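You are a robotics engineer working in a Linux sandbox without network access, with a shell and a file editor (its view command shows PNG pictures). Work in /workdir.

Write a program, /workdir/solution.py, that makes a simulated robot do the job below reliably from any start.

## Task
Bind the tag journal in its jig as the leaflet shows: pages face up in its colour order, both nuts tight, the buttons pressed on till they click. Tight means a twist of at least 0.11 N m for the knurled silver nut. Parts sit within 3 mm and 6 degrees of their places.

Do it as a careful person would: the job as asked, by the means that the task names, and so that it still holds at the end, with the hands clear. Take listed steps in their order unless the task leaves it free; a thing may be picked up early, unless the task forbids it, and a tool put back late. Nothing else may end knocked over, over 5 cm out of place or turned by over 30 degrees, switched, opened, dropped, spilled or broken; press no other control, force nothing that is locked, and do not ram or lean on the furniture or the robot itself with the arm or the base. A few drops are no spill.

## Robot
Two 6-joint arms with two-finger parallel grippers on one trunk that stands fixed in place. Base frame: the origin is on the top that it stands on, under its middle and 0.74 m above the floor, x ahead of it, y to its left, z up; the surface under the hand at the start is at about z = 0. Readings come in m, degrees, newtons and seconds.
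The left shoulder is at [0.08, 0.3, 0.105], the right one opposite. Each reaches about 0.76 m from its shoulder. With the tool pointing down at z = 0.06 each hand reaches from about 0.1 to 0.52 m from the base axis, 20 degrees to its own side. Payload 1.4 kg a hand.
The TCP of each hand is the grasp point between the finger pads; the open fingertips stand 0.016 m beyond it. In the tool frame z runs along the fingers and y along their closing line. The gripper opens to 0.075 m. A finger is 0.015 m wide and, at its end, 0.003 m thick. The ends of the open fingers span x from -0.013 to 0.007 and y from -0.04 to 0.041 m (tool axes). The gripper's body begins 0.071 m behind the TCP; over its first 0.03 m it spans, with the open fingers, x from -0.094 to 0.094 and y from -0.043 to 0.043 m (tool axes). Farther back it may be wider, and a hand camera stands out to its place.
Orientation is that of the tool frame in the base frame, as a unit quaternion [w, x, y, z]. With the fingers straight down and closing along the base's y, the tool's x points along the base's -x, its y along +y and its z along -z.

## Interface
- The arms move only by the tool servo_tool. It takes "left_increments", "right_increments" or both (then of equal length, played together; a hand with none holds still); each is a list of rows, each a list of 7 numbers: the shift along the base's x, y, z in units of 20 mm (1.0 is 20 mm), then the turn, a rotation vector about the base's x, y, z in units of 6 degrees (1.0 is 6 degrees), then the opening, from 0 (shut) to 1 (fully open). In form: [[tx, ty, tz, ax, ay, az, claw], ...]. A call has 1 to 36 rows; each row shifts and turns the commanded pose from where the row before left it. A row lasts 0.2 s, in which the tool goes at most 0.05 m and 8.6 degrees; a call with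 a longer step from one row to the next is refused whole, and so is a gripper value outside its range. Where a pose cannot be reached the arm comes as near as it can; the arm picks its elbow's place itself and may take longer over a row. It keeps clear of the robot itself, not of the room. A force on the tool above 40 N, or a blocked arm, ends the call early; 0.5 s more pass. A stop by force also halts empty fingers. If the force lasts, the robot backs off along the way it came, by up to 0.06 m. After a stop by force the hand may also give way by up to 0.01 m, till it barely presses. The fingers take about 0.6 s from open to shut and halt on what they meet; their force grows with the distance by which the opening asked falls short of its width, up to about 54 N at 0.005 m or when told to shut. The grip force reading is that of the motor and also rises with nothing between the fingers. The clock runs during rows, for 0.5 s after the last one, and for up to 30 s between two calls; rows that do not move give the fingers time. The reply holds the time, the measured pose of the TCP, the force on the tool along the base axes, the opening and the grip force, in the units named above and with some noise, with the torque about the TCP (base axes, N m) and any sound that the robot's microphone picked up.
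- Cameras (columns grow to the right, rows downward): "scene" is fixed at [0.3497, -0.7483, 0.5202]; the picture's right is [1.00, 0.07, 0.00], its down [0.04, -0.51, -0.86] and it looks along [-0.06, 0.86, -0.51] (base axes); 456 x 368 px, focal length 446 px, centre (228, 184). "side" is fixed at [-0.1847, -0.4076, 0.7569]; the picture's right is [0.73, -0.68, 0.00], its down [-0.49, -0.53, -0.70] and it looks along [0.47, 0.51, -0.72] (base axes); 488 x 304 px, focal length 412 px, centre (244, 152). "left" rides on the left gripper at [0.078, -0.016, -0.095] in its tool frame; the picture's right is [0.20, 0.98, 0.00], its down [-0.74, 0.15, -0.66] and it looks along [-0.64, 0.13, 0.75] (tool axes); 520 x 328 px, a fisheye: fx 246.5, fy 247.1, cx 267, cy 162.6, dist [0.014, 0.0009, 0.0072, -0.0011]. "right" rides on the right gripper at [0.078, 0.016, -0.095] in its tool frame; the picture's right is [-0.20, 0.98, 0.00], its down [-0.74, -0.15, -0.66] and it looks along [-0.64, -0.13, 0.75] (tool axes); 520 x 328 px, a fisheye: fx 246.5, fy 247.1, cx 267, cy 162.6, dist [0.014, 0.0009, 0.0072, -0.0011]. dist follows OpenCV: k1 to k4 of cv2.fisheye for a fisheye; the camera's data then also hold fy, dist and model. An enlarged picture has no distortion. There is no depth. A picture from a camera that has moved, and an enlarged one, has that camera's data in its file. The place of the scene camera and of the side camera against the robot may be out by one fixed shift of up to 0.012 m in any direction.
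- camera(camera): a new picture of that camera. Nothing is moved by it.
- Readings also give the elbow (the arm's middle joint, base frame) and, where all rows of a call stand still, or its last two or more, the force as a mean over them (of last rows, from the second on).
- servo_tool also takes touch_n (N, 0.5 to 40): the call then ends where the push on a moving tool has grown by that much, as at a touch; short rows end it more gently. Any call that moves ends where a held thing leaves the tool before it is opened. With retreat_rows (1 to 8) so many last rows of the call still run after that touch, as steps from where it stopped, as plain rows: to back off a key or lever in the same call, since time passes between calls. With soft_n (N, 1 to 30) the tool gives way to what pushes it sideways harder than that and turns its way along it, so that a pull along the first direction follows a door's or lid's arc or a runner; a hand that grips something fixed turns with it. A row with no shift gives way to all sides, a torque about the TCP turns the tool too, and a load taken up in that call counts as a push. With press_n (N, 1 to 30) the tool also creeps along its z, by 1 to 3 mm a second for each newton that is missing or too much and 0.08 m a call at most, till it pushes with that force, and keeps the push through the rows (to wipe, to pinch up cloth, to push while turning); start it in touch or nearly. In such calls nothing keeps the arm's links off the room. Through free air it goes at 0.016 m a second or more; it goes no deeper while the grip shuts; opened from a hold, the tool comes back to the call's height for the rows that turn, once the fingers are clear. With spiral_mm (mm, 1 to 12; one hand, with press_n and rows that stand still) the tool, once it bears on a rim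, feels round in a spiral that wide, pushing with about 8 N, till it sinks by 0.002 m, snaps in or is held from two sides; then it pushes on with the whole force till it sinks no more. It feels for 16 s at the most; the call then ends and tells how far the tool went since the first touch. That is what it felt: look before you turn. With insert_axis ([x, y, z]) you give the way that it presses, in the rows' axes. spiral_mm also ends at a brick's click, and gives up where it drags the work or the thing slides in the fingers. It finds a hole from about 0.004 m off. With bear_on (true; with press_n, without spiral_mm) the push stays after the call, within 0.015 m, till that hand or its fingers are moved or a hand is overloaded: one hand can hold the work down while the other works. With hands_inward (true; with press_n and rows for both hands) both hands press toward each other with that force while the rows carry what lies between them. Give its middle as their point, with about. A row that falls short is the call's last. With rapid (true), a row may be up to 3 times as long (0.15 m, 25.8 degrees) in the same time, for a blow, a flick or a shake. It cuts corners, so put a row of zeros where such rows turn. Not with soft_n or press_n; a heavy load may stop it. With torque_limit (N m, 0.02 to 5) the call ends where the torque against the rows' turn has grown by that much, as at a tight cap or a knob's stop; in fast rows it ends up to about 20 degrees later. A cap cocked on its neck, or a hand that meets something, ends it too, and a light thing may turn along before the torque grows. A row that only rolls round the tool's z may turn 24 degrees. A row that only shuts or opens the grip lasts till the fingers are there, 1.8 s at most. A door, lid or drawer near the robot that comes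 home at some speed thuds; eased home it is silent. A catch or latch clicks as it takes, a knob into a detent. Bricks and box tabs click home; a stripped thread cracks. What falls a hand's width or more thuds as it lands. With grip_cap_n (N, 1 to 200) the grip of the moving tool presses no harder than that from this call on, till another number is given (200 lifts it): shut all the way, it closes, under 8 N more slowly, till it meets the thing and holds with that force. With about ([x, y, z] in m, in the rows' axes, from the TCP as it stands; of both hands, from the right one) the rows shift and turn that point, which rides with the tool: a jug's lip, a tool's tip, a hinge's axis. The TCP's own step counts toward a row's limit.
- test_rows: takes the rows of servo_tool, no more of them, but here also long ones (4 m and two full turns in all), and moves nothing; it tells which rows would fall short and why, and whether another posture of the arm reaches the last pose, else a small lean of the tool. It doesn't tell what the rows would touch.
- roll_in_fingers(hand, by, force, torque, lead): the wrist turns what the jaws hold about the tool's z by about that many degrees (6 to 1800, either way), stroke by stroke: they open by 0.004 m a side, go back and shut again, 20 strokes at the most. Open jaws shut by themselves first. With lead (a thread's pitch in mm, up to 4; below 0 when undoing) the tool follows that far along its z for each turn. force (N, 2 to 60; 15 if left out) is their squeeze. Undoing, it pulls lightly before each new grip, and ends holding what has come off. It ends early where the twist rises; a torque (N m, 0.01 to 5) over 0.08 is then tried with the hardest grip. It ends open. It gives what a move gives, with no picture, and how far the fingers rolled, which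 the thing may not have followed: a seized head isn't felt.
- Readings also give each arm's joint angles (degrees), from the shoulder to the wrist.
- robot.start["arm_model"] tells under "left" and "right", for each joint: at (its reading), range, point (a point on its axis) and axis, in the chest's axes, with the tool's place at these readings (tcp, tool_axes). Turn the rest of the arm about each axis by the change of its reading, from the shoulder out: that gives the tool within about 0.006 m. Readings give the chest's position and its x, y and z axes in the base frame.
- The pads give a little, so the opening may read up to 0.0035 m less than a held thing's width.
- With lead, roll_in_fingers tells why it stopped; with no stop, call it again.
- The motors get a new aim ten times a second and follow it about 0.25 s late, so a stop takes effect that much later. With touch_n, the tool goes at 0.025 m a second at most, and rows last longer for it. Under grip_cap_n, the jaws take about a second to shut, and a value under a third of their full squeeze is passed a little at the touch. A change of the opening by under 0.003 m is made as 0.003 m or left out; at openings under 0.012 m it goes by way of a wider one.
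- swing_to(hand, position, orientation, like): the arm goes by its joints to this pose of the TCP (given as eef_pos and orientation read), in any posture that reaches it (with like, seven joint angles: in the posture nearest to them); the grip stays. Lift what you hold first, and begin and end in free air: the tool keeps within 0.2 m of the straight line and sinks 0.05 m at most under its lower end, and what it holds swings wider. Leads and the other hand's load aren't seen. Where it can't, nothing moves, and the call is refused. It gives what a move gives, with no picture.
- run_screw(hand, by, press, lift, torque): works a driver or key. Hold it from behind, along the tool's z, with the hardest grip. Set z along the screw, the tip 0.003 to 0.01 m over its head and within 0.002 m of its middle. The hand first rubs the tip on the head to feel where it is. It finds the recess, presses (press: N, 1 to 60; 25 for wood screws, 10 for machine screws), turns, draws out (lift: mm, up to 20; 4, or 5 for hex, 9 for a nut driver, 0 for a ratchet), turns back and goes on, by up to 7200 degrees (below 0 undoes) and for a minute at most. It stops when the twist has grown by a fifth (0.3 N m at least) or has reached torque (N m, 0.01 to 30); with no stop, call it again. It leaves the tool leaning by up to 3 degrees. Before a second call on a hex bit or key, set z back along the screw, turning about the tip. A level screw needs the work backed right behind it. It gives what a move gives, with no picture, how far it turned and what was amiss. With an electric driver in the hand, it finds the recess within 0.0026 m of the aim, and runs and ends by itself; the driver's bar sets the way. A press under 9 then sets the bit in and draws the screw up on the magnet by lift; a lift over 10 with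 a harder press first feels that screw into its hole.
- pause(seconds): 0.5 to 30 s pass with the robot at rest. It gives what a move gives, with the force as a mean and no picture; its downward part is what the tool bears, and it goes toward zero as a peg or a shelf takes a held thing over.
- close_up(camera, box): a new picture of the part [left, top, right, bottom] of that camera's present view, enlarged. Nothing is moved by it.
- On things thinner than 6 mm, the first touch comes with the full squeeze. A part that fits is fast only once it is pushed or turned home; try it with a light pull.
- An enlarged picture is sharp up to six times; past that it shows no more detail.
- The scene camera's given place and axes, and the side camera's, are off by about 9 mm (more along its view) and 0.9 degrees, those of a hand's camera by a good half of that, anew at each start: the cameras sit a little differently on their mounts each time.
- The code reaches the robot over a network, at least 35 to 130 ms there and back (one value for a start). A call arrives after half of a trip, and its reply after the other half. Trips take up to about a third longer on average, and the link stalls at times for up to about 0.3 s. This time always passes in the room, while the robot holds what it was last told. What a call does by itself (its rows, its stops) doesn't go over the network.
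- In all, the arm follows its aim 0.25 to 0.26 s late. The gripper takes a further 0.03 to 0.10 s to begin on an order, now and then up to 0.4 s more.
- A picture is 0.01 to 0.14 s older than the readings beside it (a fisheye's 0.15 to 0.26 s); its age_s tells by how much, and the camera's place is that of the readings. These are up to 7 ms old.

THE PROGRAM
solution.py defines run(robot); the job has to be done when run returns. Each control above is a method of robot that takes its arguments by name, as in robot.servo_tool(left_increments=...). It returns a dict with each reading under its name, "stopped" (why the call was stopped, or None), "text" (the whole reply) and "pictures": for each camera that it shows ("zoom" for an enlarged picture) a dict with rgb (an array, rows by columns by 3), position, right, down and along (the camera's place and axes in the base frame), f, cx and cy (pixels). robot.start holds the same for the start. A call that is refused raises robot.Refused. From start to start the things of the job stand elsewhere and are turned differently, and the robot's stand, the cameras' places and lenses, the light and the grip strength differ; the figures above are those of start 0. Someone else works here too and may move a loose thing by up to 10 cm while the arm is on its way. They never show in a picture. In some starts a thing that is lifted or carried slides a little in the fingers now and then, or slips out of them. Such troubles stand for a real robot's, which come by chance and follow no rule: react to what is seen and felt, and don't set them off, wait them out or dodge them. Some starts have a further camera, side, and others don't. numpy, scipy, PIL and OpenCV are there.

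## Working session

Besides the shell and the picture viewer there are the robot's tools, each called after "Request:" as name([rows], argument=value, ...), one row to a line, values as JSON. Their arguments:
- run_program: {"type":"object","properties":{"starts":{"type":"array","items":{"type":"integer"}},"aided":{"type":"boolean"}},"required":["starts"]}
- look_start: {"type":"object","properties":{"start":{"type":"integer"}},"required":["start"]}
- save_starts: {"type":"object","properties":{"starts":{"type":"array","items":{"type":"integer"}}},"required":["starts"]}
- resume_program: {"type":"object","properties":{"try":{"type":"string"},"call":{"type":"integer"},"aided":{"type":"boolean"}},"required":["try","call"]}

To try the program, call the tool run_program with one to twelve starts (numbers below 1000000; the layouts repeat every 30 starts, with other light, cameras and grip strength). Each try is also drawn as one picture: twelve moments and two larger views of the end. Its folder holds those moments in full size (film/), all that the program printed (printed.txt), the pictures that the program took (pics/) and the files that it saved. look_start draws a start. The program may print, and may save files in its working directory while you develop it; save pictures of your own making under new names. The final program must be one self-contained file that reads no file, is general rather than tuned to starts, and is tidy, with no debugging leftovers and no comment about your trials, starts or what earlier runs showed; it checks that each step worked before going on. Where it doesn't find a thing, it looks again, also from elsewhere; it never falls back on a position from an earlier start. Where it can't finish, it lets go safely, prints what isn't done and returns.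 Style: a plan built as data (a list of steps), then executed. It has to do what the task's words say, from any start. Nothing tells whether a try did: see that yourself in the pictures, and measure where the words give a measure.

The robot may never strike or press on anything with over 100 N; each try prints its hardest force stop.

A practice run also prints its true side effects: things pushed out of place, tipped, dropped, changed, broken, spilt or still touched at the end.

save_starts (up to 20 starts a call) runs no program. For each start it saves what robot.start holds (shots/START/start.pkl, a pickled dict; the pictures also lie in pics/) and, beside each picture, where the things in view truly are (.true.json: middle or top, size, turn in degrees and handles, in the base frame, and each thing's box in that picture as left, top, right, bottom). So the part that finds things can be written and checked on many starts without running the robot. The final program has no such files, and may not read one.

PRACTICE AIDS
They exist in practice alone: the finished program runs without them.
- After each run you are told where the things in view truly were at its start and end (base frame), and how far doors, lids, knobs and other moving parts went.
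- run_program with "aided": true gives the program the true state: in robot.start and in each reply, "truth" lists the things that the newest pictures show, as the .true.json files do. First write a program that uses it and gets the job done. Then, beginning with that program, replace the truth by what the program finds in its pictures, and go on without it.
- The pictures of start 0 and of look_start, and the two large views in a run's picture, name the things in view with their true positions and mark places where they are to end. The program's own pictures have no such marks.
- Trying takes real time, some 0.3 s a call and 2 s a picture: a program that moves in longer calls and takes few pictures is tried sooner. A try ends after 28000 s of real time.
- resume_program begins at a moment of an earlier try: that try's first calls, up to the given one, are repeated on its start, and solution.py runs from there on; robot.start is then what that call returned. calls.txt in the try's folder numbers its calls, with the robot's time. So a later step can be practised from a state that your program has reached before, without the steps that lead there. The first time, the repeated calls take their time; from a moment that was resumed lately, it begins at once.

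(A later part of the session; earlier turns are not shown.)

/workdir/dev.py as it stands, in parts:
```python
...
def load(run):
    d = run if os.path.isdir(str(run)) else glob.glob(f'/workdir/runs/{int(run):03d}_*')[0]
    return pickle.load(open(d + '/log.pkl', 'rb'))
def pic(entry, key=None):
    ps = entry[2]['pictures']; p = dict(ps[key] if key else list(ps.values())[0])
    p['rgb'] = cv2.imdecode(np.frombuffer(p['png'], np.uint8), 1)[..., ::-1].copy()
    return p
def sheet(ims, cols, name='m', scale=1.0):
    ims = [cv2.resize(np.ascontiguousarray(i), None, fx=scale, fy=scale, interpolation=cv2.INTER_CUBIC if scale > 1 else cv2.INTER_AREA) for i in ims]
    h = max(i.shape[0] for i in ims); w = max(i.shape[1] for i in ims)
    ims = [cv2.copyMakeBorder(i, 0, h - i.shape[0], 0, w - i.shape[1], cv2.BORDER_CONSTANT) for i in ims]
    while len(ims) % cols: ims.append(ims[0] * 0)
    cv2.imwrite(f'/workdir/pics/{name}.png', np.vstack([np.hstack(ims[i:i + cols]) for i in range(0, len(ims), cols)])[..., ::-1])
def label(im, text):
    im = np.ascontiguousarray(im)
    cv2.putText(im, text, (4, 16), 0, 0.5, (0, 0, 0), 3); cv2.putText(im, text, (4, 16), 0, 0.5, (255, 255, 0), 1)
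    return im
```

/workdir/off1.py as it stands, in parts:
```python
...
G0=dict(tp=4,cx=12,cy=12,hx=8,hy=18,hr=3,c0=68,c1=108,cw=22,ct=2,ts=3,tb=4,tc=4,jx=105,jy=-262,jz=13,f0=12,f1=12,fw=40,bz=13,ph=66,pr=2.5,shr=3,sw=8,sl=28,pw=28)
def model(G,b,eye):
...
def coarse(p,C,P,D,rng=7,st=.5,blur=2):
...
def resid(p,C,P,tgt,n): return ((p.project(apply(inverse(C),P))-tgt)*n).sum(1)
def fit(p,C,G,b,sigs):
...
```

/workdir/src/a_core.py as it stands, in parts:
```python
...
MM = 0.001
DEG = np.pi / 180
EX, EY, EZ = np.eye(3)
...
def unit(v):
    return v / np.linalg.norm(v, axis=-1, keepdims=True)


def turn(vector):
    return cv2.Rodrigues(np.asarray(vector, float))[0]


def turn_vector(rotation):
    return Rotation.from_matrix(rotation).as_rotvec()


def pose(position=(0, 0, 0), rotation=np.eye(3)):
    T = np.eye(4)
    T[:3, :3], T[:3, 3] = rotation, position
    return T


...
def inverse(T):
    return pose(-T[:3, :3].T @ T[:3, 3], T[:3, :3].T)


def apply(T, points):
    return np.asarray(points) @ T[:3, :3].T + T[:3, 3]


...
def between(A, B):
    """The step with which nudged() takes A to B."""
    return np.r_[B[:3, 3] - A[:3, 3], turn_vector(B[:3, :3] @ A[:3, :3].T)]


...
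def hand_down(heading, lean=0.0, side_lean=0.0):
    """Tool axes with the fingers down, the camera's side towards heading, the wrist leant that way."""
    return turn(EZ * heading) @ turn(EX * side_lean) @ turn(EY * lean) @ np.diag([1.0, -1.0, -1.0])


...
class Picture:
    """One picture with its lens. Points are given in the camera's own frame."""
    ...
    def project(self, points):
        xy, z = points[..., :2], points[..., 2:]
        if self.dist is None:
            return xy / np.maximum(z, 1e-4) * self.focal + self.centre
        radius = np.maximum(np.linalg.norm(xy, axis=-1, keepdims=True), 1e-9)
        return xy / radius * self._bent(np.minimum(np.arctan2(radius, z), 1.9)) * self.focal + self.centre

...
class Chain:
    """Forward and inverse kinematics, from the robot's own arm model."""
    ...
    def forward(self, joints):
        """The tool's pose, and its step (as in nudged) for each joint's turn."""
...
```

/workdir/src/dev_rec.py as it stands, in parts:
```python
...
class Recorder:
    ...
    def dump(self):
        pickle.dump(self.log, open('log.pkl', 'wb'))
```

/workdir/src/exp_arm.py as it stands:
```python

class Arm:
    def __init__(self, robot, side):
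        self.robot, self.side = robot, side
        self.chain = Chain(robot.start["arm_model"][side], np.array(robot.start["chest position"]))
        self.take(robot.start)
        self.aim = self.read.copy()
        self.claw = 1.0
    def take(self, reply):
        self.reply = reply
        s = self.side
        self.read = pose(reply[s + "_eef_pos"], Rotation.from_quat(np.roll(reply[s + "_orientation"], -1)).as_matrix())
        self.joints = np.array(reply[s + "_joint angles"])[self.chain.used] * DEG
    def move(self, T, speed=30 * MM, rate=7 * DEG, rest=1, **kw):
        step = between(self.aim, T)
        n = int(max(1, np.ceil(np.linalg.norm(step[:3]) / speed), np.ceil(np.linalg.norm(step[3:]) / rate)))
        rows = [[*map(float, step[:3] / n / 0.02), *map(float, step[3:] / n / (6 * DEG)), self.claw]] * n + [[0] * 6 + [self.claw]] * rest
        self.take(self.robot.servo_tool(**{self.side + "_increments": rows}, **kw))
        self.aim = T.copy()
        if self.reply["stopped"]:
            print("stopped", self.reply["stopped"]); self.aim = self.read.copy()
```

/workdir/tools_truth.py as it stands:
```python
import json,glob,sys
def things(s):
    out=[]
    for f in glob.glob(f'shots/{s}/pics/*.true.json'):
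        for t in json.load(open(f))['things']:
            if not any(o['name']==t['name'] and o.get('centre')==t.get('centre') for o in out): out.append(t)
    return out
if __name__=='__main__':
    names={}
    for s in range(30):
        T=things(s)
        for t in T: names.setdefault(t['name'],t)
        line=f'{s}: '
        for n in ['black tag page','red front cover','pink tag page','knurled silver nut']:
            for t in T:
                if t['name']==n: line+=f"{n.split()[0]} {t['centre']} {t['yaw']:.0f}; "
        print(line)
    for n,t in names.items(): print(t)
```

View /workdir/pics/m.png

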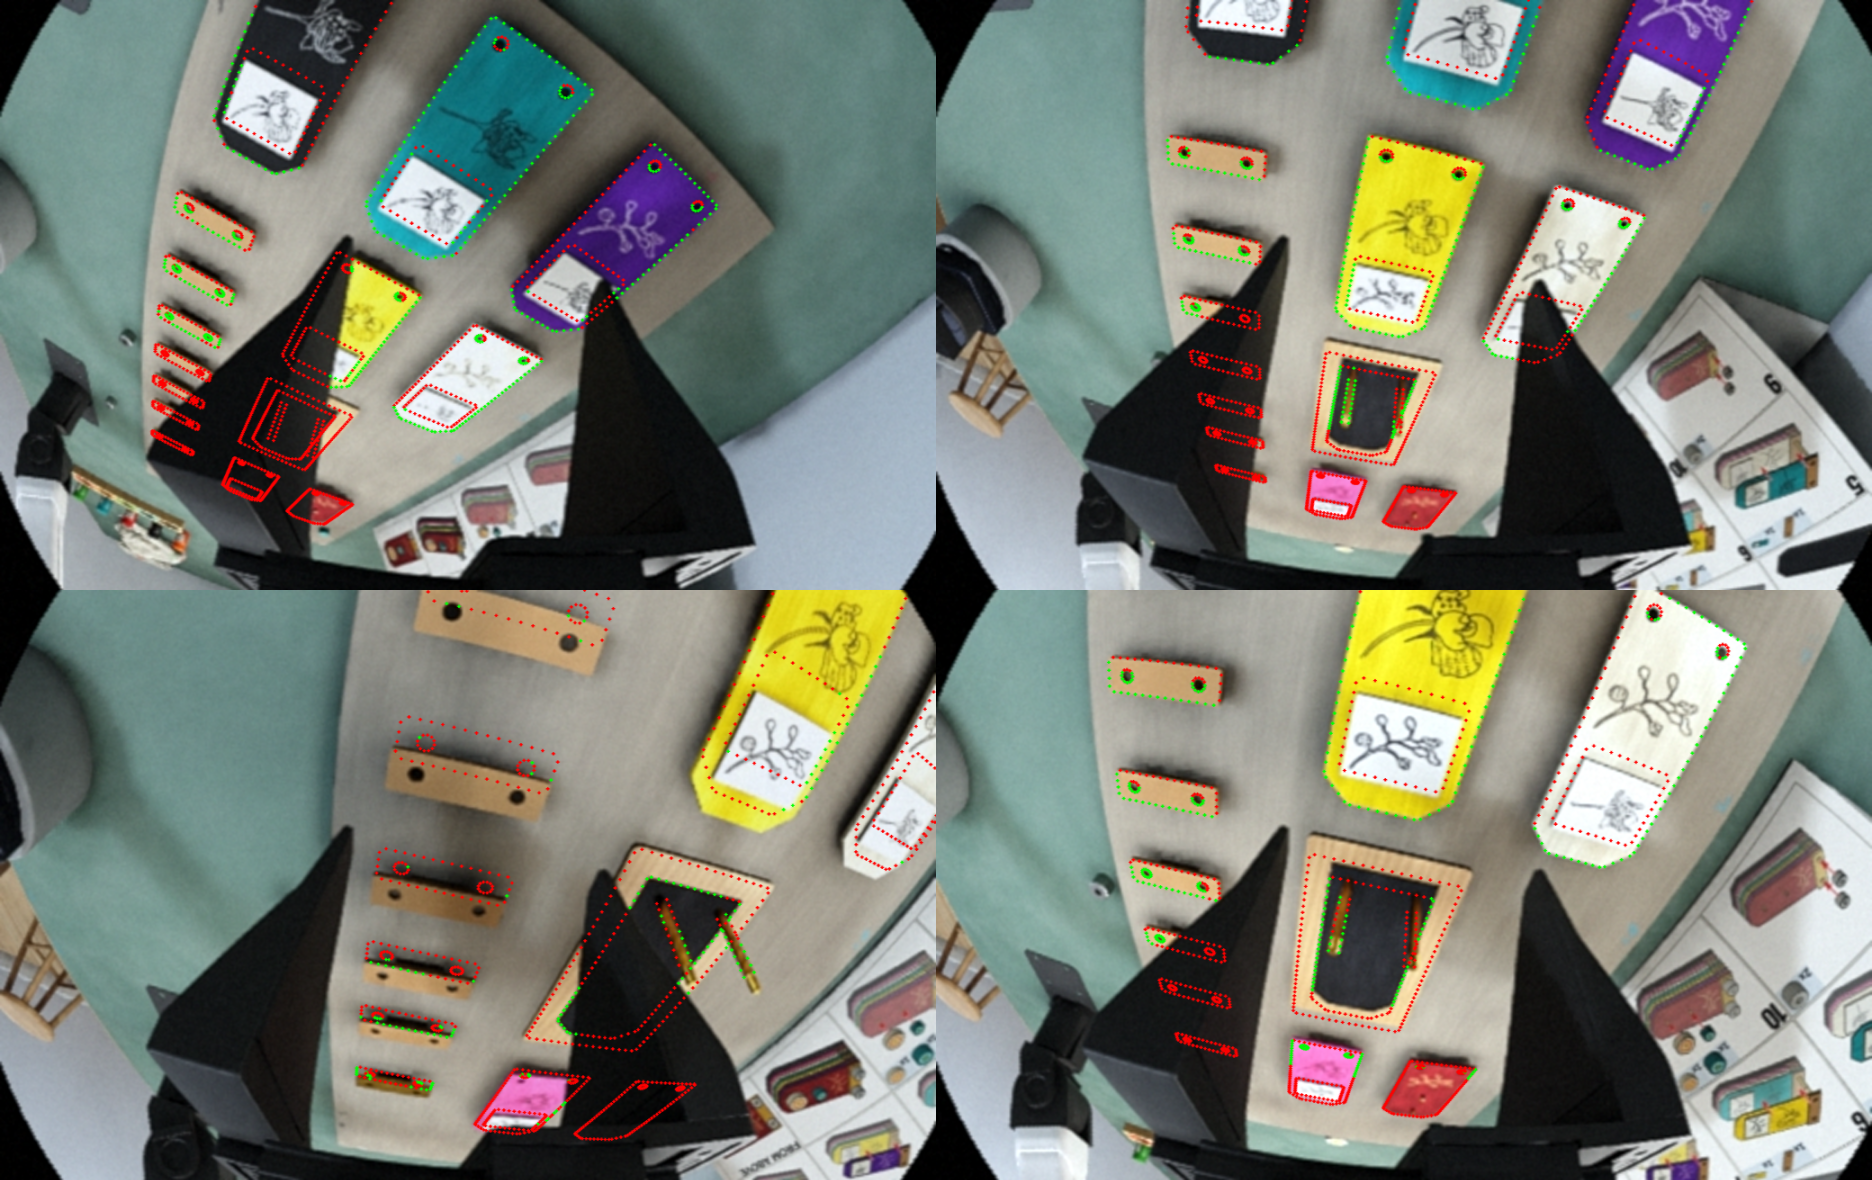

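```bash
cd /workdir; cat > off2.py <<'E'
from off1 import *
G=dict(G0); G.update(c0=74,c1=114,cw=21,jy=-257,hx=9,f0=15,f1=15,fw=42)
views=[]
for run,b in [('runs/006_start2',[.243,.245]),('runs/006_start0',[.243,.295]),('runs/006_start3',[.243,.195])]:
    L=load(run); last={}
    for i,e in enumerate(L):
        if e[0]=='servo_tool': rep=e[2]
        if e[0] in('camera','close_up'):
            side=e[1]['camera']; p=Picture(pic(e)); best=None
            M=model(G,b,p.read[:3,3])
            cands=[coarse(p,p.read@last[side],M[0],M[1],2,.25,1.2)] if side in last else []
            if e[0]=='camera': cands.append(coarse(p,p.read,M[0],M[1]))
            for C in cands:
                C,X=fit(p,C,G,b,[5,3,2.2,1.5])
                if best is None or X[3].sum()>best[1][3].sum(): best=(C,X)
            C,X=best
            if X[3].sum()>60: last[side]=inverse(p.read)@C
            views.append(dict(run=run,i=i,b=b,p=p,C=C,side=side,kind=e[0],rep=rep))
keys=[k for k in G if k not in('ph',)]
for it,sig in enumerate([4,4,3,3,2,2,1.5,1.5]):
    H=np.eye(len(keys))*1.;g=np.zeros(len(keys))
    for v in views:
        if v['kind']=='camera' and it<7: continue
        v['C'],(M,tgt,n,w,r,J,Hc)=fit(v['p'],v['C'],G,v['b'],[sig]); v['w']=w.sum(); v['H']=Hc; v['rms']=np.sqrt((w*r*r).sum()/(w.sum()+1e-9))
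        if v['kind']=='camera' or w.sum()<60: continue
        K=np.array([(resid(v['p'],v['C'],model({**G,k:G[k]+.01},v['b'],v['C'][:3,3])[0],tgt,n)-resid(v['p'],v['C'],model(G,v['b'],v['C'][:3,3])[0],tgt,n))/.01 for k in keys]).T
        K[w==0]=0
        A=np.linalg.solve(Hc,J.T*w); K-=J@(A@K); r=r-J@(A@r)
        H+=K.T@(K*w[:,None]); g+=K.T@(w*r)
    d=-np.linalg.solve(H,g)
    for k,x in zip(keys,d): G[k]+=x*1.3
print({k:round(float(x),2) for k,x in G.items()})
pickle.dump((G,[{k:x for k,x in v.items() if k!='p'}|dict(read=v['p'].read) for v in views]),open('views.pkl','wb'))
E
time python3 off2.py; cat > off3.py <<'E'
from off1 import *
G,views=pickle.load(open('views.pkl','rb'))
for v in views:
    if v['run'].endswith('2') and v['w']>40:
        s=v['side']; rep=v['rep']; tcp=np.array(rep[s+'_eef_pos']); E=v['C']@inverse(v['read'])
        print(v['i'],s[0],v['kind'][:3],int(v['w']),round(v['rms'],2),np.round(np.array(rep[s+'_joint angles'])[[0,1,3,4,5,6]]).astype(int),np.round((apply(E,tcp)-tcp)/MM,1),np.round(turn_vector(E[:3,:3])/DEG,1))
E
python3 off3.py
```

```text
{'tp': 2.63, 'cx': 12.07, 'cy': 12.07, 'hx': 9.03, 'hy': 18.0, 'hr': 2.88, 'c0': 74.49, 'c1': 112.46, 'cw': 21.01, 'ct': 2.85, 'ts': 3.17, 'tb': 4.06, 'tc': 4.36, 'jx': 104.91, 'jy': -253.91, 'jz': 12.76, 'f0': 14.05, 'f1': 14.82, 'fw': 41.84, 'bz': 14.09, 'ph': 66.0, 'pr': 2.4, 'shr': 2.93, 'sw': 8.05, 'sl': 28.05, 'pw': 28.11}
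2 l cam 370 0.27 [ 17  10  93  77  90 -53] [-5.   5.7 -5.1] [-0.4  2.   3. ]
4 l cam 350 0.27 [ 27 -13 115  78  90 -63] [-3.7  6.6 -5.8] [0.1 2.  3.1]
6 l cam 275 0.37 [ 27 -12 128  64  90 -63] [-3.9  6.5 -5.7] [-0.   1.9  2.7]
7 l clo 126 0.27 [ 27 -12 128  64  90 -63] [-3.9  7.  -5.6] [-0.1  2.1  2.7]
9 l cam 256 0.3 [ 10   2 116  63  90 -80] [-3.6  4.9 -5.7] [-0.7  2.   2.8]
10 l clo 131 0.19 [ 10   2 116  63  90 -80] [-3.8  5.3 -6.1] [-0.9  1.9  2.8]
12 l cam 319 0.26 [ 22  26  82  71  90 -68] [-2.9  8.4 -5.9] [-0.2  2.   2.9]
13 l clo 141 0.17 [ 22  26  82  71  90 -68] [-2.9  8.7 -6.1] [-0.2  2.1  2.9]
15 l cam 363 0.28 [ 35  15  87  78  90 -55] [-3.2  8.2 -6.4] [0.4 2.1 2.8]
17 l cam 354 0.29 [ 28   8  94  71  77 -61] [-3.8  6.6 -7.2] [0.3 2.7 2.5]
19 l cam 377 0.28 [ 39  22  85  81  99 -51] [-1.6 10.3 -5.6] [0.3 1.5 3.2]
21 l cam 364 0.29 [ 38   7 100  64  98 -52] [-2.6  9.  -7.8] [0.1 2.2 2.5]
23 l cam 294 0.33 [ 54   8 109  63  90 -36] [-1.1 12.  -6.9] [1.1 1.8 2.8]
24 l clo 166 0.17 [ 54   8 109  63  90 -36] [-1.4 12.1 -6.7] [1.2 1.8 2.8]
26 l cam 263 0.33 [ 63  26  85  69  90 -28] [-0.4 12.6 -7.3] [1.5 1.5 2.7]
27 l clo 177 0.18 [ 63  26  85  69  90 -28] [-0.8 12.9 -7.2] [1.5 1.1 2.7]
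29 l cam 199 0.37 [ 67  40  58  73  86 -24] [  1.4  13.6 -10.4] [2.1 1.9 2.7]
30 l clo 209 0.22 [ 67  40  58  73  86 -24] [  1.3  13.2 -10.5] [2.2 1.9 2.7]
32 l cam 359 0.28 [ 46  32  68  79  90 -44] [-1.7 10.4 -7.8] [0.8 2.1 2.9]
33 l clo 197 0.24 [ 46  32  68  79  90 -44] [-1.7 10.1 -7.8] [1.1 2.2 2.9]
35 l clo 135 0.22 [ 46  32  69  79  90 -44] [-2.8  7.7 -7.4] [1.3 2.  2.8]
37 l clo 134 0.25 [ 46  32  68  79  90 -44] [-2.   7.8 -7.2] [1.2 2.2 2.8]
39 l clo 155 0.27 [ 45  32  68  79  90 -44] [-2.2  6.1 -7. ] [1.3 2.4 2.8]
41 l cam 405 0.31 [47 27 73 80 90 -4] [-3.1  9.1 -6.8] [0.7 2.  2.9]
43 l cam 411 0.35 [41  8 97 75 90 40] [-5.8  3.5 -5.1] [0.2 1.8 2.4]
45 l cam 371 0.34 [ 29 -13 121  72  90  29] [-5.8  2.6 -4.5] [-0.4  1.8  2.8]
46 l clo 124 0.2 [ 29 -13 121  72  90  29] [-5.6  2.2 -4.7] [-0.3  1.8  2.8]
48 l cam 295 0.24 [  6 -10 115  75  90  46] [-3.4 -2.4 -3.3] [-1.2  1.4  2.6]
50 l cam 219 0.24 [  2  -7 113  74  90  92] [-1.3 -3.5 -4.1] [-1.1  1.   2.7]
53 r cam 363 0.24 [ 16  10  93  78  90 -53] [1.  3.2 0.3] [-1.8 -2.1  1.2]
55 r cam 361 0.24 [ 26 -13 115  78  90 -63] [ 0.9  4.4 -0.3] [-1.5 -2.8  1.2]
57 r cam 307 0.25 [ 26 -12 128  64  90 -64] [1.3 4.1 0.3] [-1.5 -2.7  1.3]
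58 r clo 123 0.16 [ 26 -12 128  64  90 -64] [1.7 3.9 0. ] [-1.4 -2.5  1.4]
60 r cam 282 0.21 [  9   2 116  63  90 -80] [0.1 2.6 1. ] [-2.1 -2.1  1.3]
61 r clo 124 0.11 [  9   2 116  63  90 -80] [0.3 2.6 0.9] [-2.2 -2.1  1.3]
63 r cam 320 0.25 [ 22  25  83  71  90 -68] [0.9 5.  1.5] [-1.8 -2.3  1.4]
64 r clo 113 0.25 [ 22  25  83  71  90 -68] [1.1 4.  1.9] [-1.4 -2.2  1.5]
66 r cam 364 0.24 [ 35  15  87  78  90 -56] [0.8 7.  0.3] [-1.5 -2.4  1.5]
68 r cam 362 0.22 [ 28   8  94  72  77 -61] [1.  4.8 0.6] [-1.9 -2.6  1.1]
70 r cam 372 0.26 [ 39  22  85  81  99 -50] [ 1.5  7.8 -0.1] [-1.  -2.6  1.5]
72 r cam 351 0.25 [ 38   6 100  64  97 -52] [0.6 7.5 2.3] [-1.5 -2.4  0.9]
74 r cam 311 0.28 [ 53   8 109  63  90 -37] [ 0.9  7.3 -0.2] [-0.6 -2.9  1.3]
75 r clo 224 0.17 [ 53   8 109  63  90 -37] [ 0.8  7.3 -0.6] [-0.5 -3.1  1.4]
77 r cam 299 0.3 [ 62  26  85  68  90 -28] [ 0.2  8.7 -1.2] [-0.4 -2.8  1.3]
78 r clo 210 0.17 [ 62  26  85  68  90 -28] [ 0.2  8.7 -1.6] [-0.3 -2.9  1.3]
80 r cam 368 0.22 [ 66  39  59  73  86 -23] [ 0.1 10.1 -0.3] [-0.1 -2.9  0.9]
81 r clo 305 0.17 [ 66  39  59  73  86 -23] [ 0.4 10.4 -0.3] [-0.1 -3.   0.9]
83 r cam 397 0.23 [ 45  32  69  78  90 -44] [ 0.8  7.8 -1.2] [-0.8 -2.5  1.3]
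84 r clo 171 0.27 [ 45  32  69  78  90 -44] [ 0.7  6.  -1.5] [-0.4 -2.7  1.3]
86 r clo 107 0.33 [ 45  32  69  78  90 -44] [ 1.1  5.9 -1.8] [ 0.2 -2.4  1.4]
88 r clo 133 0.26 [ 45  32  69  78  90 -44] [ 0.2  8.  -1.4] [-0.7 -2.8  1.3]
90 r clo 145 0.28 [ 45  32  69  79  90 -44] [ 0.3  7.7 -1.1] [-0.7 -2.8  1.3]
92 r cam 376 0.31 [46 27 73 80 90 -4] [ 3.   6.8 -1.8] [-0.7 -2.4  1.2]
94 r cam 388 0.3 [40  8 97 75 90 40] [ 2.2  4.6 -3. ] [-0.5 -2.7  1.5]
96 r cam 293 0.34 [ 29 -13 122  72  90  30] [ 3.7  1.8 -3.5] [-0.9 -2.7  1.2]
97 r clo 132 0.17 [ 29 -13 122  72  90  30] [ 3.7  1.3 -3.3] [-0.7 -2.6  1.3]
99 r cam 173 0.28 [  6 -10 115  75  90  46] [ 1.6 -2.  -3.2] [-1.3 -2.3  1.4]
101 r cam 136 0.2 [  2  -7 112  75  90  91] [-0.4 -2.7 -1.9] [-1.6 -2.6  1.5]
real	4m42.970s
user	5m32.973s
sys	0m8.656s
```

```bash
cd /workdir; cat > off4.py <<'E'
from off1 import *
G,views=pickle.load(open('views.pkl','rb'))
def basis(ch,q,C):
    T,J=ch.forward(q); c=C[:3,3]
    ax=J[3:].T; Jc=np.vstack([J[:3]+np.cross(ax,c-T[:3,3]).T,J[3:]])
    R=C[:3,:3]; M=np.zeros((6,6)); M[:3,:3]=R; M[3:,3:]=R
    # points on joints
    Tm=np.eye(4); pts=[]; frames=[]
    for a,axis,pt in zip(q-ch.at,ch.axes,ch.points):
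        pts.append(apply(Tm,pt)); r=turn(axis*a); Tm=Tm@pose(pt-r@pt,r); frames.append(Tm[:3,:3])
    pts=np.array(pts); masses=[(pts[2],1.2,2),(pts[3],.9,3),((pts[5]+T[:3,3])/2,.9,6)]
    tau=np.array([sum(m*np.cross(p-pts[j],-EZ*9.81)@ax[j] for p,m,k in masses if k>j) for j in range(6)])
    def rot(a,p): return np.r_[np.cross(a,c-p),a]
    base=np.array([np.r_[e,0,0,0] for e in np.eye(3)]+[rot(e,pts[0]) for e in(EX,EY)]).T
    link=np.array([np.r_[unit(pts[j+1]-pts[j]),0,0,0] for j in(1,2)]).T
    tilt=np.array([rot(frames[j]@e,pts[j+1]) for j in(0,1,2) for e in(EX,EZ)]).T
    return dict(off=Jc,mount=M,sag=(Jc*tau/5)[:,1:5],base=base,link=link,tilt=tilt,gain=Jc*(q-ch.at),harm=np.hstack([Jc*np.sin(q),Jc*np.cos(q)]))
if __name__=='__main__':
  for run in sorted({v['run'] for v in views}):
    st=load(run)[0][2]
    for s in('left','right'):
        ch=Chain(st['arm_model'][s],np.array(st['chest position']))
        V=[v for v in views if v['run']==run and v['side']==s and v['w']>200 and v['kind']=='camera' and v['rms']<.4]
        B=[basis(ch,np.array(v['rep'][s+'_joint angles'])[ch.used]*DEG,v['C']) for v in V]
        Y=np.array([between(v['read'],v['C']) for v in V]); W=np.r_[[1/.3e-3]*3,[1/(.1*DEG)]*3]
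        print(run,s,len(V))
        for ks in(['off','mount'],['off','mount','sag'],['off','mount','base'],['off','mount','sag','base'],['off','mount','sag','gain'],['off','mount','sag','base','link','tilt','gain']):
            A=np.array([np.hstack([b[k] for k in ks]) for b in B]); n=A.shape[2]
            A2=(A*W[None,:,None]).reshape(-1,n); x=np.linalg.solve(A2.T@A2+np.eye(n)/.02**2,A2.T@(Y*W).ravel())
            r=Y-A@x; r[:,:3]+=np.cross(r[:,3:],np.array([v['rep'][s+'_eef_pos']-v['C'][:3,3] for v in V]))
            print('  ',np.std(r[:,:3],0)/MM,np.std(r[:,3:],0)/DEG,ks[2:])
            if ks[2:]==['sag']: print('        ',x[:6]/DEG,x[6:9]/MM,x[9:]/DEG)
E
python3 off4.py
```

```text
runs/006_start0 left 16
   [0.72 0.73 1.09] [0.29 0.16 0.17] []
   [0.63 0.74 0.91] [0.28 0.17 0.17] ['sag']
         [ 0.55 -0.42  0.56 -0.21  0.87 -1.69] [0.72 0.09 5.  ] [-0.21  0.51  1.37  0.37 -0.46  3.08  0.87]
   [0.43 0.52 0.4 ] [0.22 0.16 0.17] ['base']
   [0.32 0.51 0.37] [0.21 0.16 0.17] ['sag', 'base']
   [0.54 0.64 0.89] [0.26 0.16 0.15] ['sag', 'gain']
   [0.26 0.45 0.3 ] [0.17 0.16 0.12] ['sag', 'base', 'link', 'tilt', 'gain']
runs/006_start0 right 15
   [0.94 0.87 1.29] [0.36 0.22 0.15] []
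   [0.91 0.87 0.82] [0.26 0.13 0.15] ['sag']
         [ 0.97 -1.17  0.93 -1.01  2.4   4.33] [-0.68 -0.05 -1.83] [-0.04  1.02 -1.29  0.71 -0.25  1.45  2.07]
   [0.42 0.63 0.51] [0.16 0.22 0.14] ['base']
   [0.44 0.64 0.41] [0.12 0.15 0.14] ['sag', 'base']
   [0.73 0.98 0.78] [0.27 0.13 0.15] ['sag', 'gain']
   [0.38 0.55 0.37] [0.12 0.12 0.12] ['sag', 'base', 'link', 'tilt', 'gain']
runs/006_start2 left 17
   [0.94 1.25 0.8 ] [0.18 0.13 0.17] []
   [0.96 1.22 0.77] [0.17 0.13 0.17] ['sag']
         [-0.95  0.58  1.1   1.22 -0.84  1.91] [ 2.8  -5.49  1.05] [ 0.34 -0.23 -0.14  0.03 -1.67  1.67  1.06]
   [0.56 0.44 0.31] [0.1  0.13 0.15] ['base']
   [0.43 0.46 0.26] [0.07 0.11 0.15] ['sag', 'base']
   [0.88 0.95 0.81] [0.15 0.12 0.17] ['sag', 'gain']
   [0.42 0.4  0.27] [0.06 0.1  0.11] ['sag', 'base', 'link', 'tilt', 'gain']
runs/006_start2 right 16
   [1.68 1.12 1.1 ] [0.26 0.2  0.1 ] []
   [1.59 1.17 0.43] [0.22 0.18 0.1 ] ['sag']
         [ 1.36 -2.02  2.45 -2.27  2.23  6.02] [-10.36   3.36   1.97] [ 0.36  3.98 -4.48  0.75 -1.16  0.48  0.62]
   [0.4  0.46 0.5 ] [0.14 0.18 0.1 ] ['base']
   [0.38 0.46 0.42] [0.11 0.13 0.1 ] ['sag', 'base']
   [1.31 1.22 0.56] [0.21 0.15 0.1 ] ['sag', 'gain']
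   [0.38 0.38 0.41] [0.11 0.12 0.1 ] ['sag', 'base', 'link', 'tilt', 'gain']
runs/006_start3 left 15
   [1.37 1.65 1.22] [0.33 0.17 0.13] []
   [1.35 1.65 1.22] [0.29 0.16 0.13] ['sag']
         [ 0.65  0.84 -1.64  1.09  3.14 -0.87] [  3.5    2.65 -11.02] [ 0.12  0.52 -1.11  0.03  0.88  1.94  2.54]
   [0.51 0.5  0.52] [0.25 0.18 0.12] ['base']
   [0.36 0.5  0.44] [0.19 0.17 0.12] ['sag', 'base']
   [0.45 0.97 1.14] [0.3  0.17 0.28] ['sag', 'gain']
   [0.34 0.29 0.42] [0.15 0.16 0.08] ['sag', 'base', 'link', 'tilt', 'gain']
runs/006_start3 right 18
   [1.5  1.41 1.1 ] [0.37 0.22 0.16] []
   [1.48 1.39 1.05] [0.32 0.19 0.16] ['sag']
         [ 0.43  0.26 -0.52  0.14  1.17 -0.08] [-1.07 -3.83  0.35] [-0.    0.9  -0.72  0.29  0.27  2.05  1.5 ]
   [0.36 0.47 0.47] [0.1  0.16 0.14] ['base']
   [0.32 0.46 0.38] [0.07 0.12 0.14] ['sag', 'base']
   [0.59 0.93 1.03] [0.33 0.19 0.3 ] ['sag', 'gain']
   [0.31 0.41 0.33] [0.07 0.11 0.12] ['sag', 'base', 'link', 'tilt', 'gain']
```

```bash
cd /workdir
cat > src/exp2.py <<'E'

def run(robot):
    robot = Recorder(robot)
    try:
        L, R = Arm(robot, "left"), Arm(robot, "right")
        R.move(pose((.3, -.12, .08), hand_down(-90 * DEG, 35 * DEG)))
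        for h, c in [(180, 1), (180, 0), (180,.3),(135, .3), (90, .3), (90, 0)]:
            L.claw = c
            L.move(pose((.3, -.0, .07), hand_down(h * DEG)), rest=4)
            p = Picture(robot.camera(camera="right")["pictures"]["right"])
            u = p.project(apply(inverse(p.read), L.read[:3, 3]))
            robot.close_up(camera="right", box=[int(v) for v in (u[0] - 45, u[1] - 45, u[0] + 45, u[1] + 45)])
    finally:
        robot.dump()
E
cat src/a_core.py src/dev_rec.py src/exp_arm.py src/exp2.py > solution.py
```

```text
(no output)
```

Request:
run_program(starts=[16])

```text
start 16: the program ran to its end; ended at 18 s after 19 calls; force stops 0; side effects: none; picture: runs/007_start16/film.png
truly, at the start (base frame, m): black tag page middle [0.243, 0.095, 0.02], turned -90.0 degrees; brown spacer strip middle [0.233, -0.02, 0.019], turned -90.0 degrees; pink tag page middle [0.338, -0.395, 0.02], turned -90.0 degrees; brown spacer strip middle [0.233, -0.076, 0.019], turned -90.0 degrees; cream tag page middle [0.433, -0.055, 0.02], turned -90.0 degrees; brown spacer strip middle [0.233, -0.132, 0.019], turned -90.0 degrees; teal tag page middle [0.338, 0.095, 0.02], turned -90.0 degrees; brown spacer strip middle [0.233, -0.188, 0.019], turned -90.0 degrees; yellow tag page middle [0.338, -0.055, 0.02], turned -90.0 degrees; brown spacer strip middle [0.233, -0.244, 0.019], turned -90.0 degrees; purple tag page middle [0.433, 0.095, 0.02], turned -90.0 degrees; brown spacer strip middle [0.233, -0.3, 0.019], turned -90.0 degrees; red front cover middle [0.433, -0.395, 0.022], turned -90.0 degrees; brass binding bar middle [0.233, -0.38, 0.019], turned -90.0 degrees; large cream button middle [0.361, -0.492, 0.014], turned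 96.0 degrees; small teal button middle [0.399, -0.587, 0.014], turned 70.0 degrees
truly, at the end (base frame, m): black tag page middle [0.243, 0.095, 0.02], turned -90.0 degrees; brown spacer strip middle [0.233, -0.02, 0.019], turned -90.0 degrees; pink tag page middle [0.338, -0.395, 0.02], turned -90.0 degrees; brown spacer strip middle [0.233, -0.076, 0.019], turned -90.0 degrees; cream tag page middle [0.433, -0.055, 0.02], turned -90.0 degrees; brown spacer strip middle [0.233, -0.132, 0.019], turned -90.0 degrees; teal tag page middle [0.338, 0.095, 0.02], turned -90.0 degrees; brown spacer strip middle [0.233, -0.188, 0.019], turned -90.0 degrees; yellow tag page middle [0.338, -0.055, 0.02], turned -90.0 degrees; brown spacer strip middle [0.233, -0.244, 0.019], turned -90.0 degrees; purple tag page middle [0.433, 0.095, 0.02], turned -90.0 degrees; brown spacer strip middle [0.233, -0.3, 0.019], turned -90.0 degrees; red front cover middle [0.433, -0.395, 0.022], turned -90.0 degrees; brass binding bar middle [0.233, -0.38, 0.019], turned -90.0 degrees; knurled silver nut middle [0.173, -0.586, 0.006], turned 9.0 degrees; large cream button middle [0.361, -0.492, 0.014], turned 96.0 degrees
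```

```bash
cd /workdir; python3 - <<'E'
from dev import *
L=load(7)
ims=[label(pic(e)['rgb'][::-1,::-1],str(i)) for i,e in enumerate(L) if e[0]=='close_up']
ims=[(255*(i/255.)**.6).astype(np.uint8) for i in ims]
print([(i.shape) for i in ims],[pic(e)['f'] for e in L if e[0]=='close_up'])
sheet(ims[:12],3)
E
```

```text
[(520, 520, 3), (520, 520, 3), (520, 520, 3), (520, 520, 3), (520, 520, 3), (520, 520, 3)] [1376.1, 1376.1, 1378.0, 1376.1, 1376.1, 1376.1]
```

View /workdir/pics/m.png

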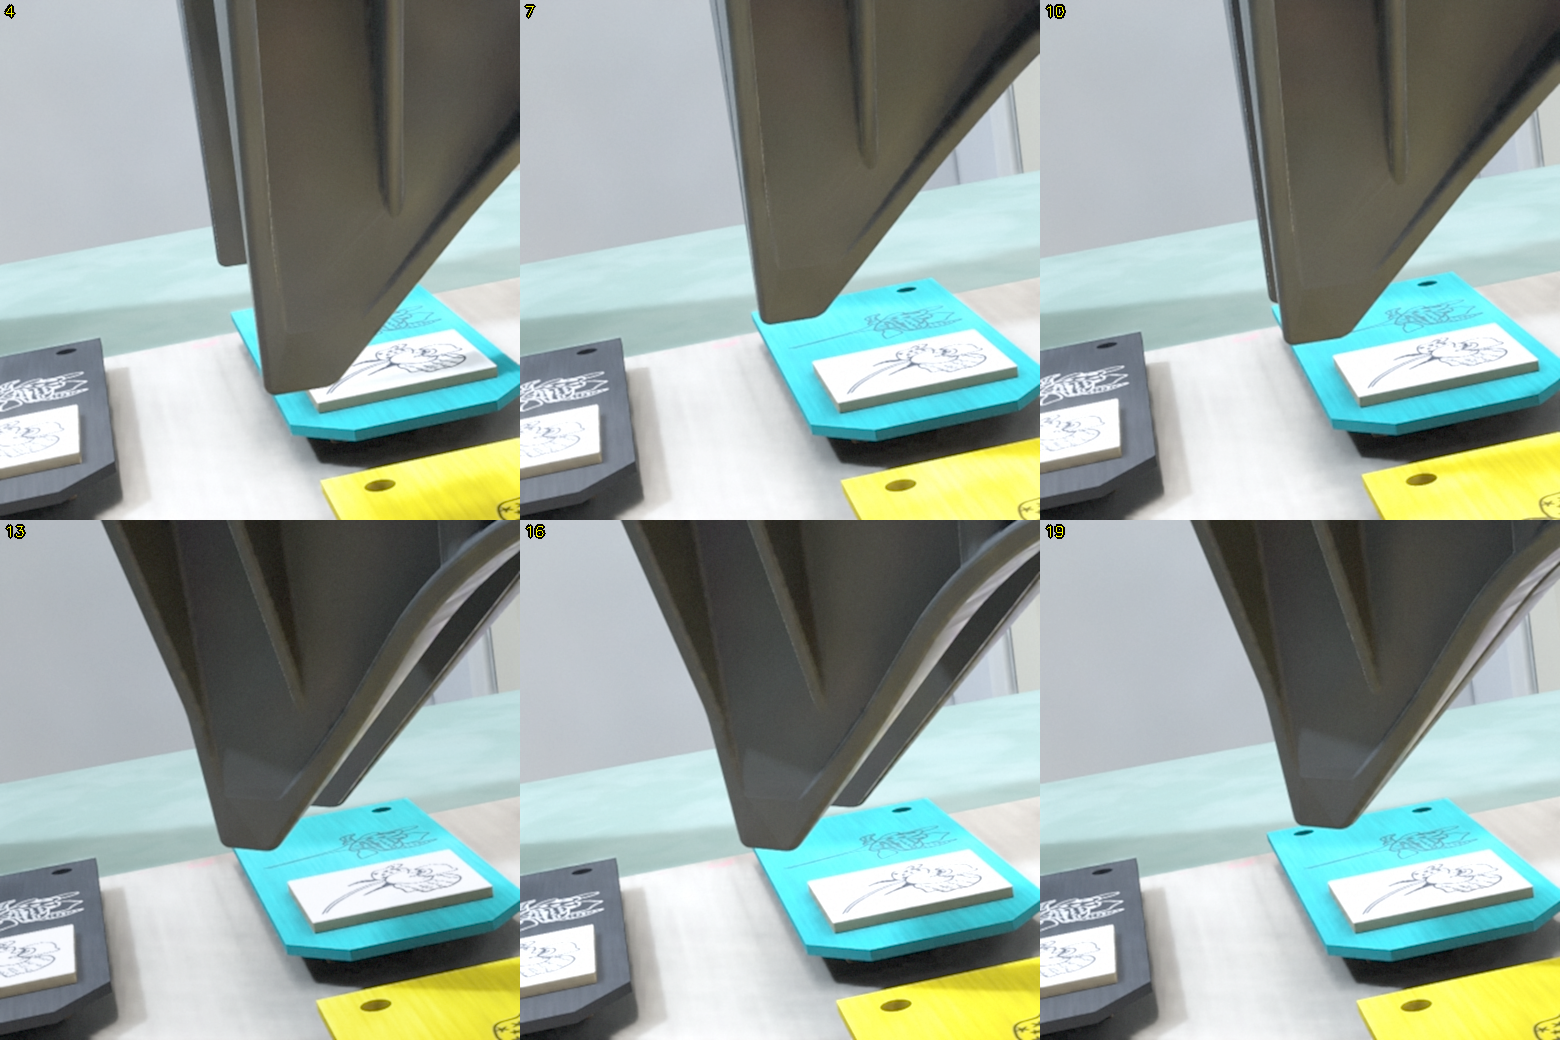

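```bash
cd /workdir; python3 - <<'E'
from dev import *
L=load(7)
base=set(L[0][2].keys())
for i in (1,2,5,8,11,14,17):
    r=L[i][2]; print(i,r['time_s'],r['stopped'],r['left_eef_pos'],r['left_joint angles'],r['left_opening'],r['left_finger_force'],{k:v for k,v in r.items() if k not in base})
print(L[1][2]['right_joint angles'])
import json
ims=[]
for s in range(30):
    ims.append(cv2.imread(f'shots/{s}/pics/000_left.png')[90:230,130:400,::-1])
sheet([label(i,str(k)) for k,i in enumerate(ims)],6)
E
```

```text
1 3.6 None [0.3999, 0.2975, 0.1087] [0.2, 24.5, 0.0, 78.2, 76.7, 89.8, 0.5] 0.0749 0.0 {"right joints allow a turn about the tool's z of": [190.0, -60.0]}
2 7.2 None [0.2991, -0.0024, 0.0703] [46.9, 32.4, 0.0, 75.3, 72.0, 89.9, 46.7] 0.0749 0.1 {'left_mean force': [-1.19, 1.38, 0.38], 'right_mean force': [3.07, 0.5, 0.77], "left joints allow a turn about the tool's z of": [30.0, -70.0]}
5 9.7 None [0.2998, -0.0019, 0.0701] [46.7, 32.4, 0.0, 75.4, 71.9, 89.8, 46.6] 0.0 39.3 {'left_mean force': [-2.5, 2.36, -0.81], 'right_mean force': [2.64, 0.47, 0.38], "left joints allow a turn about the tool's z of": [30.0, -70.0]}
8 11.8 None [0.299, -0.001, 0.0692] [46.7, 32.3, 0.0, 75.7, 71.8, 89.8, 46.6] 0.0221 0.0 {'left_mean force': [1.88, -2.25, 0.73], 'right_mean force': [2.51, 0.27, 0.32], "left joints allow a turn about the tool's z of": [30.0, -70.0]}
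11 14.1 None [0.3006, 0.0002, 0.0697] [50.1, 36.0, 0.0, 69.7, 74.2, 90.0, 10.3] 0.0221 0.1 {'left hand out of reach, approached as far as the arm can': 'row 7 (row 7: the arm would meet the other arm; short by 0.0 m and 5.0 degrees)', "left joints allow a turn about the tool's z of": [0.0, -110.0]}
14 15.2 None [0.3006, 0.0002, 0.0697] [50.1, 36.0, 0.0, 69.7, 74.2, 90.0, 10.3] 0.0221 0.1 {'left hand out of reach, approached as far as the arm can': 'row 1 (row 1: the arm would meet the other arm; short by 0.001 m and 6.0 degrees)', "left joints allow a turn about the tool's z of": [0.0, -110.0]}
17 17.2 None [0.3007, 0.0003, 0.0697] [50.1, 36.0, 0.0, 69.7, 74.2, 90.0, 10.1] 0.0 43.5 {'left_mean force': [-0.25, 0.58, -0.08], 'right_mean force': [1.91, 0.46, 0.2], "left joints allow a turn about the tool's z of": [0.0, -110.0]}
[26.7, -4.4, 0.0, 120.6, 46.8, 59.4, -58.1]
```

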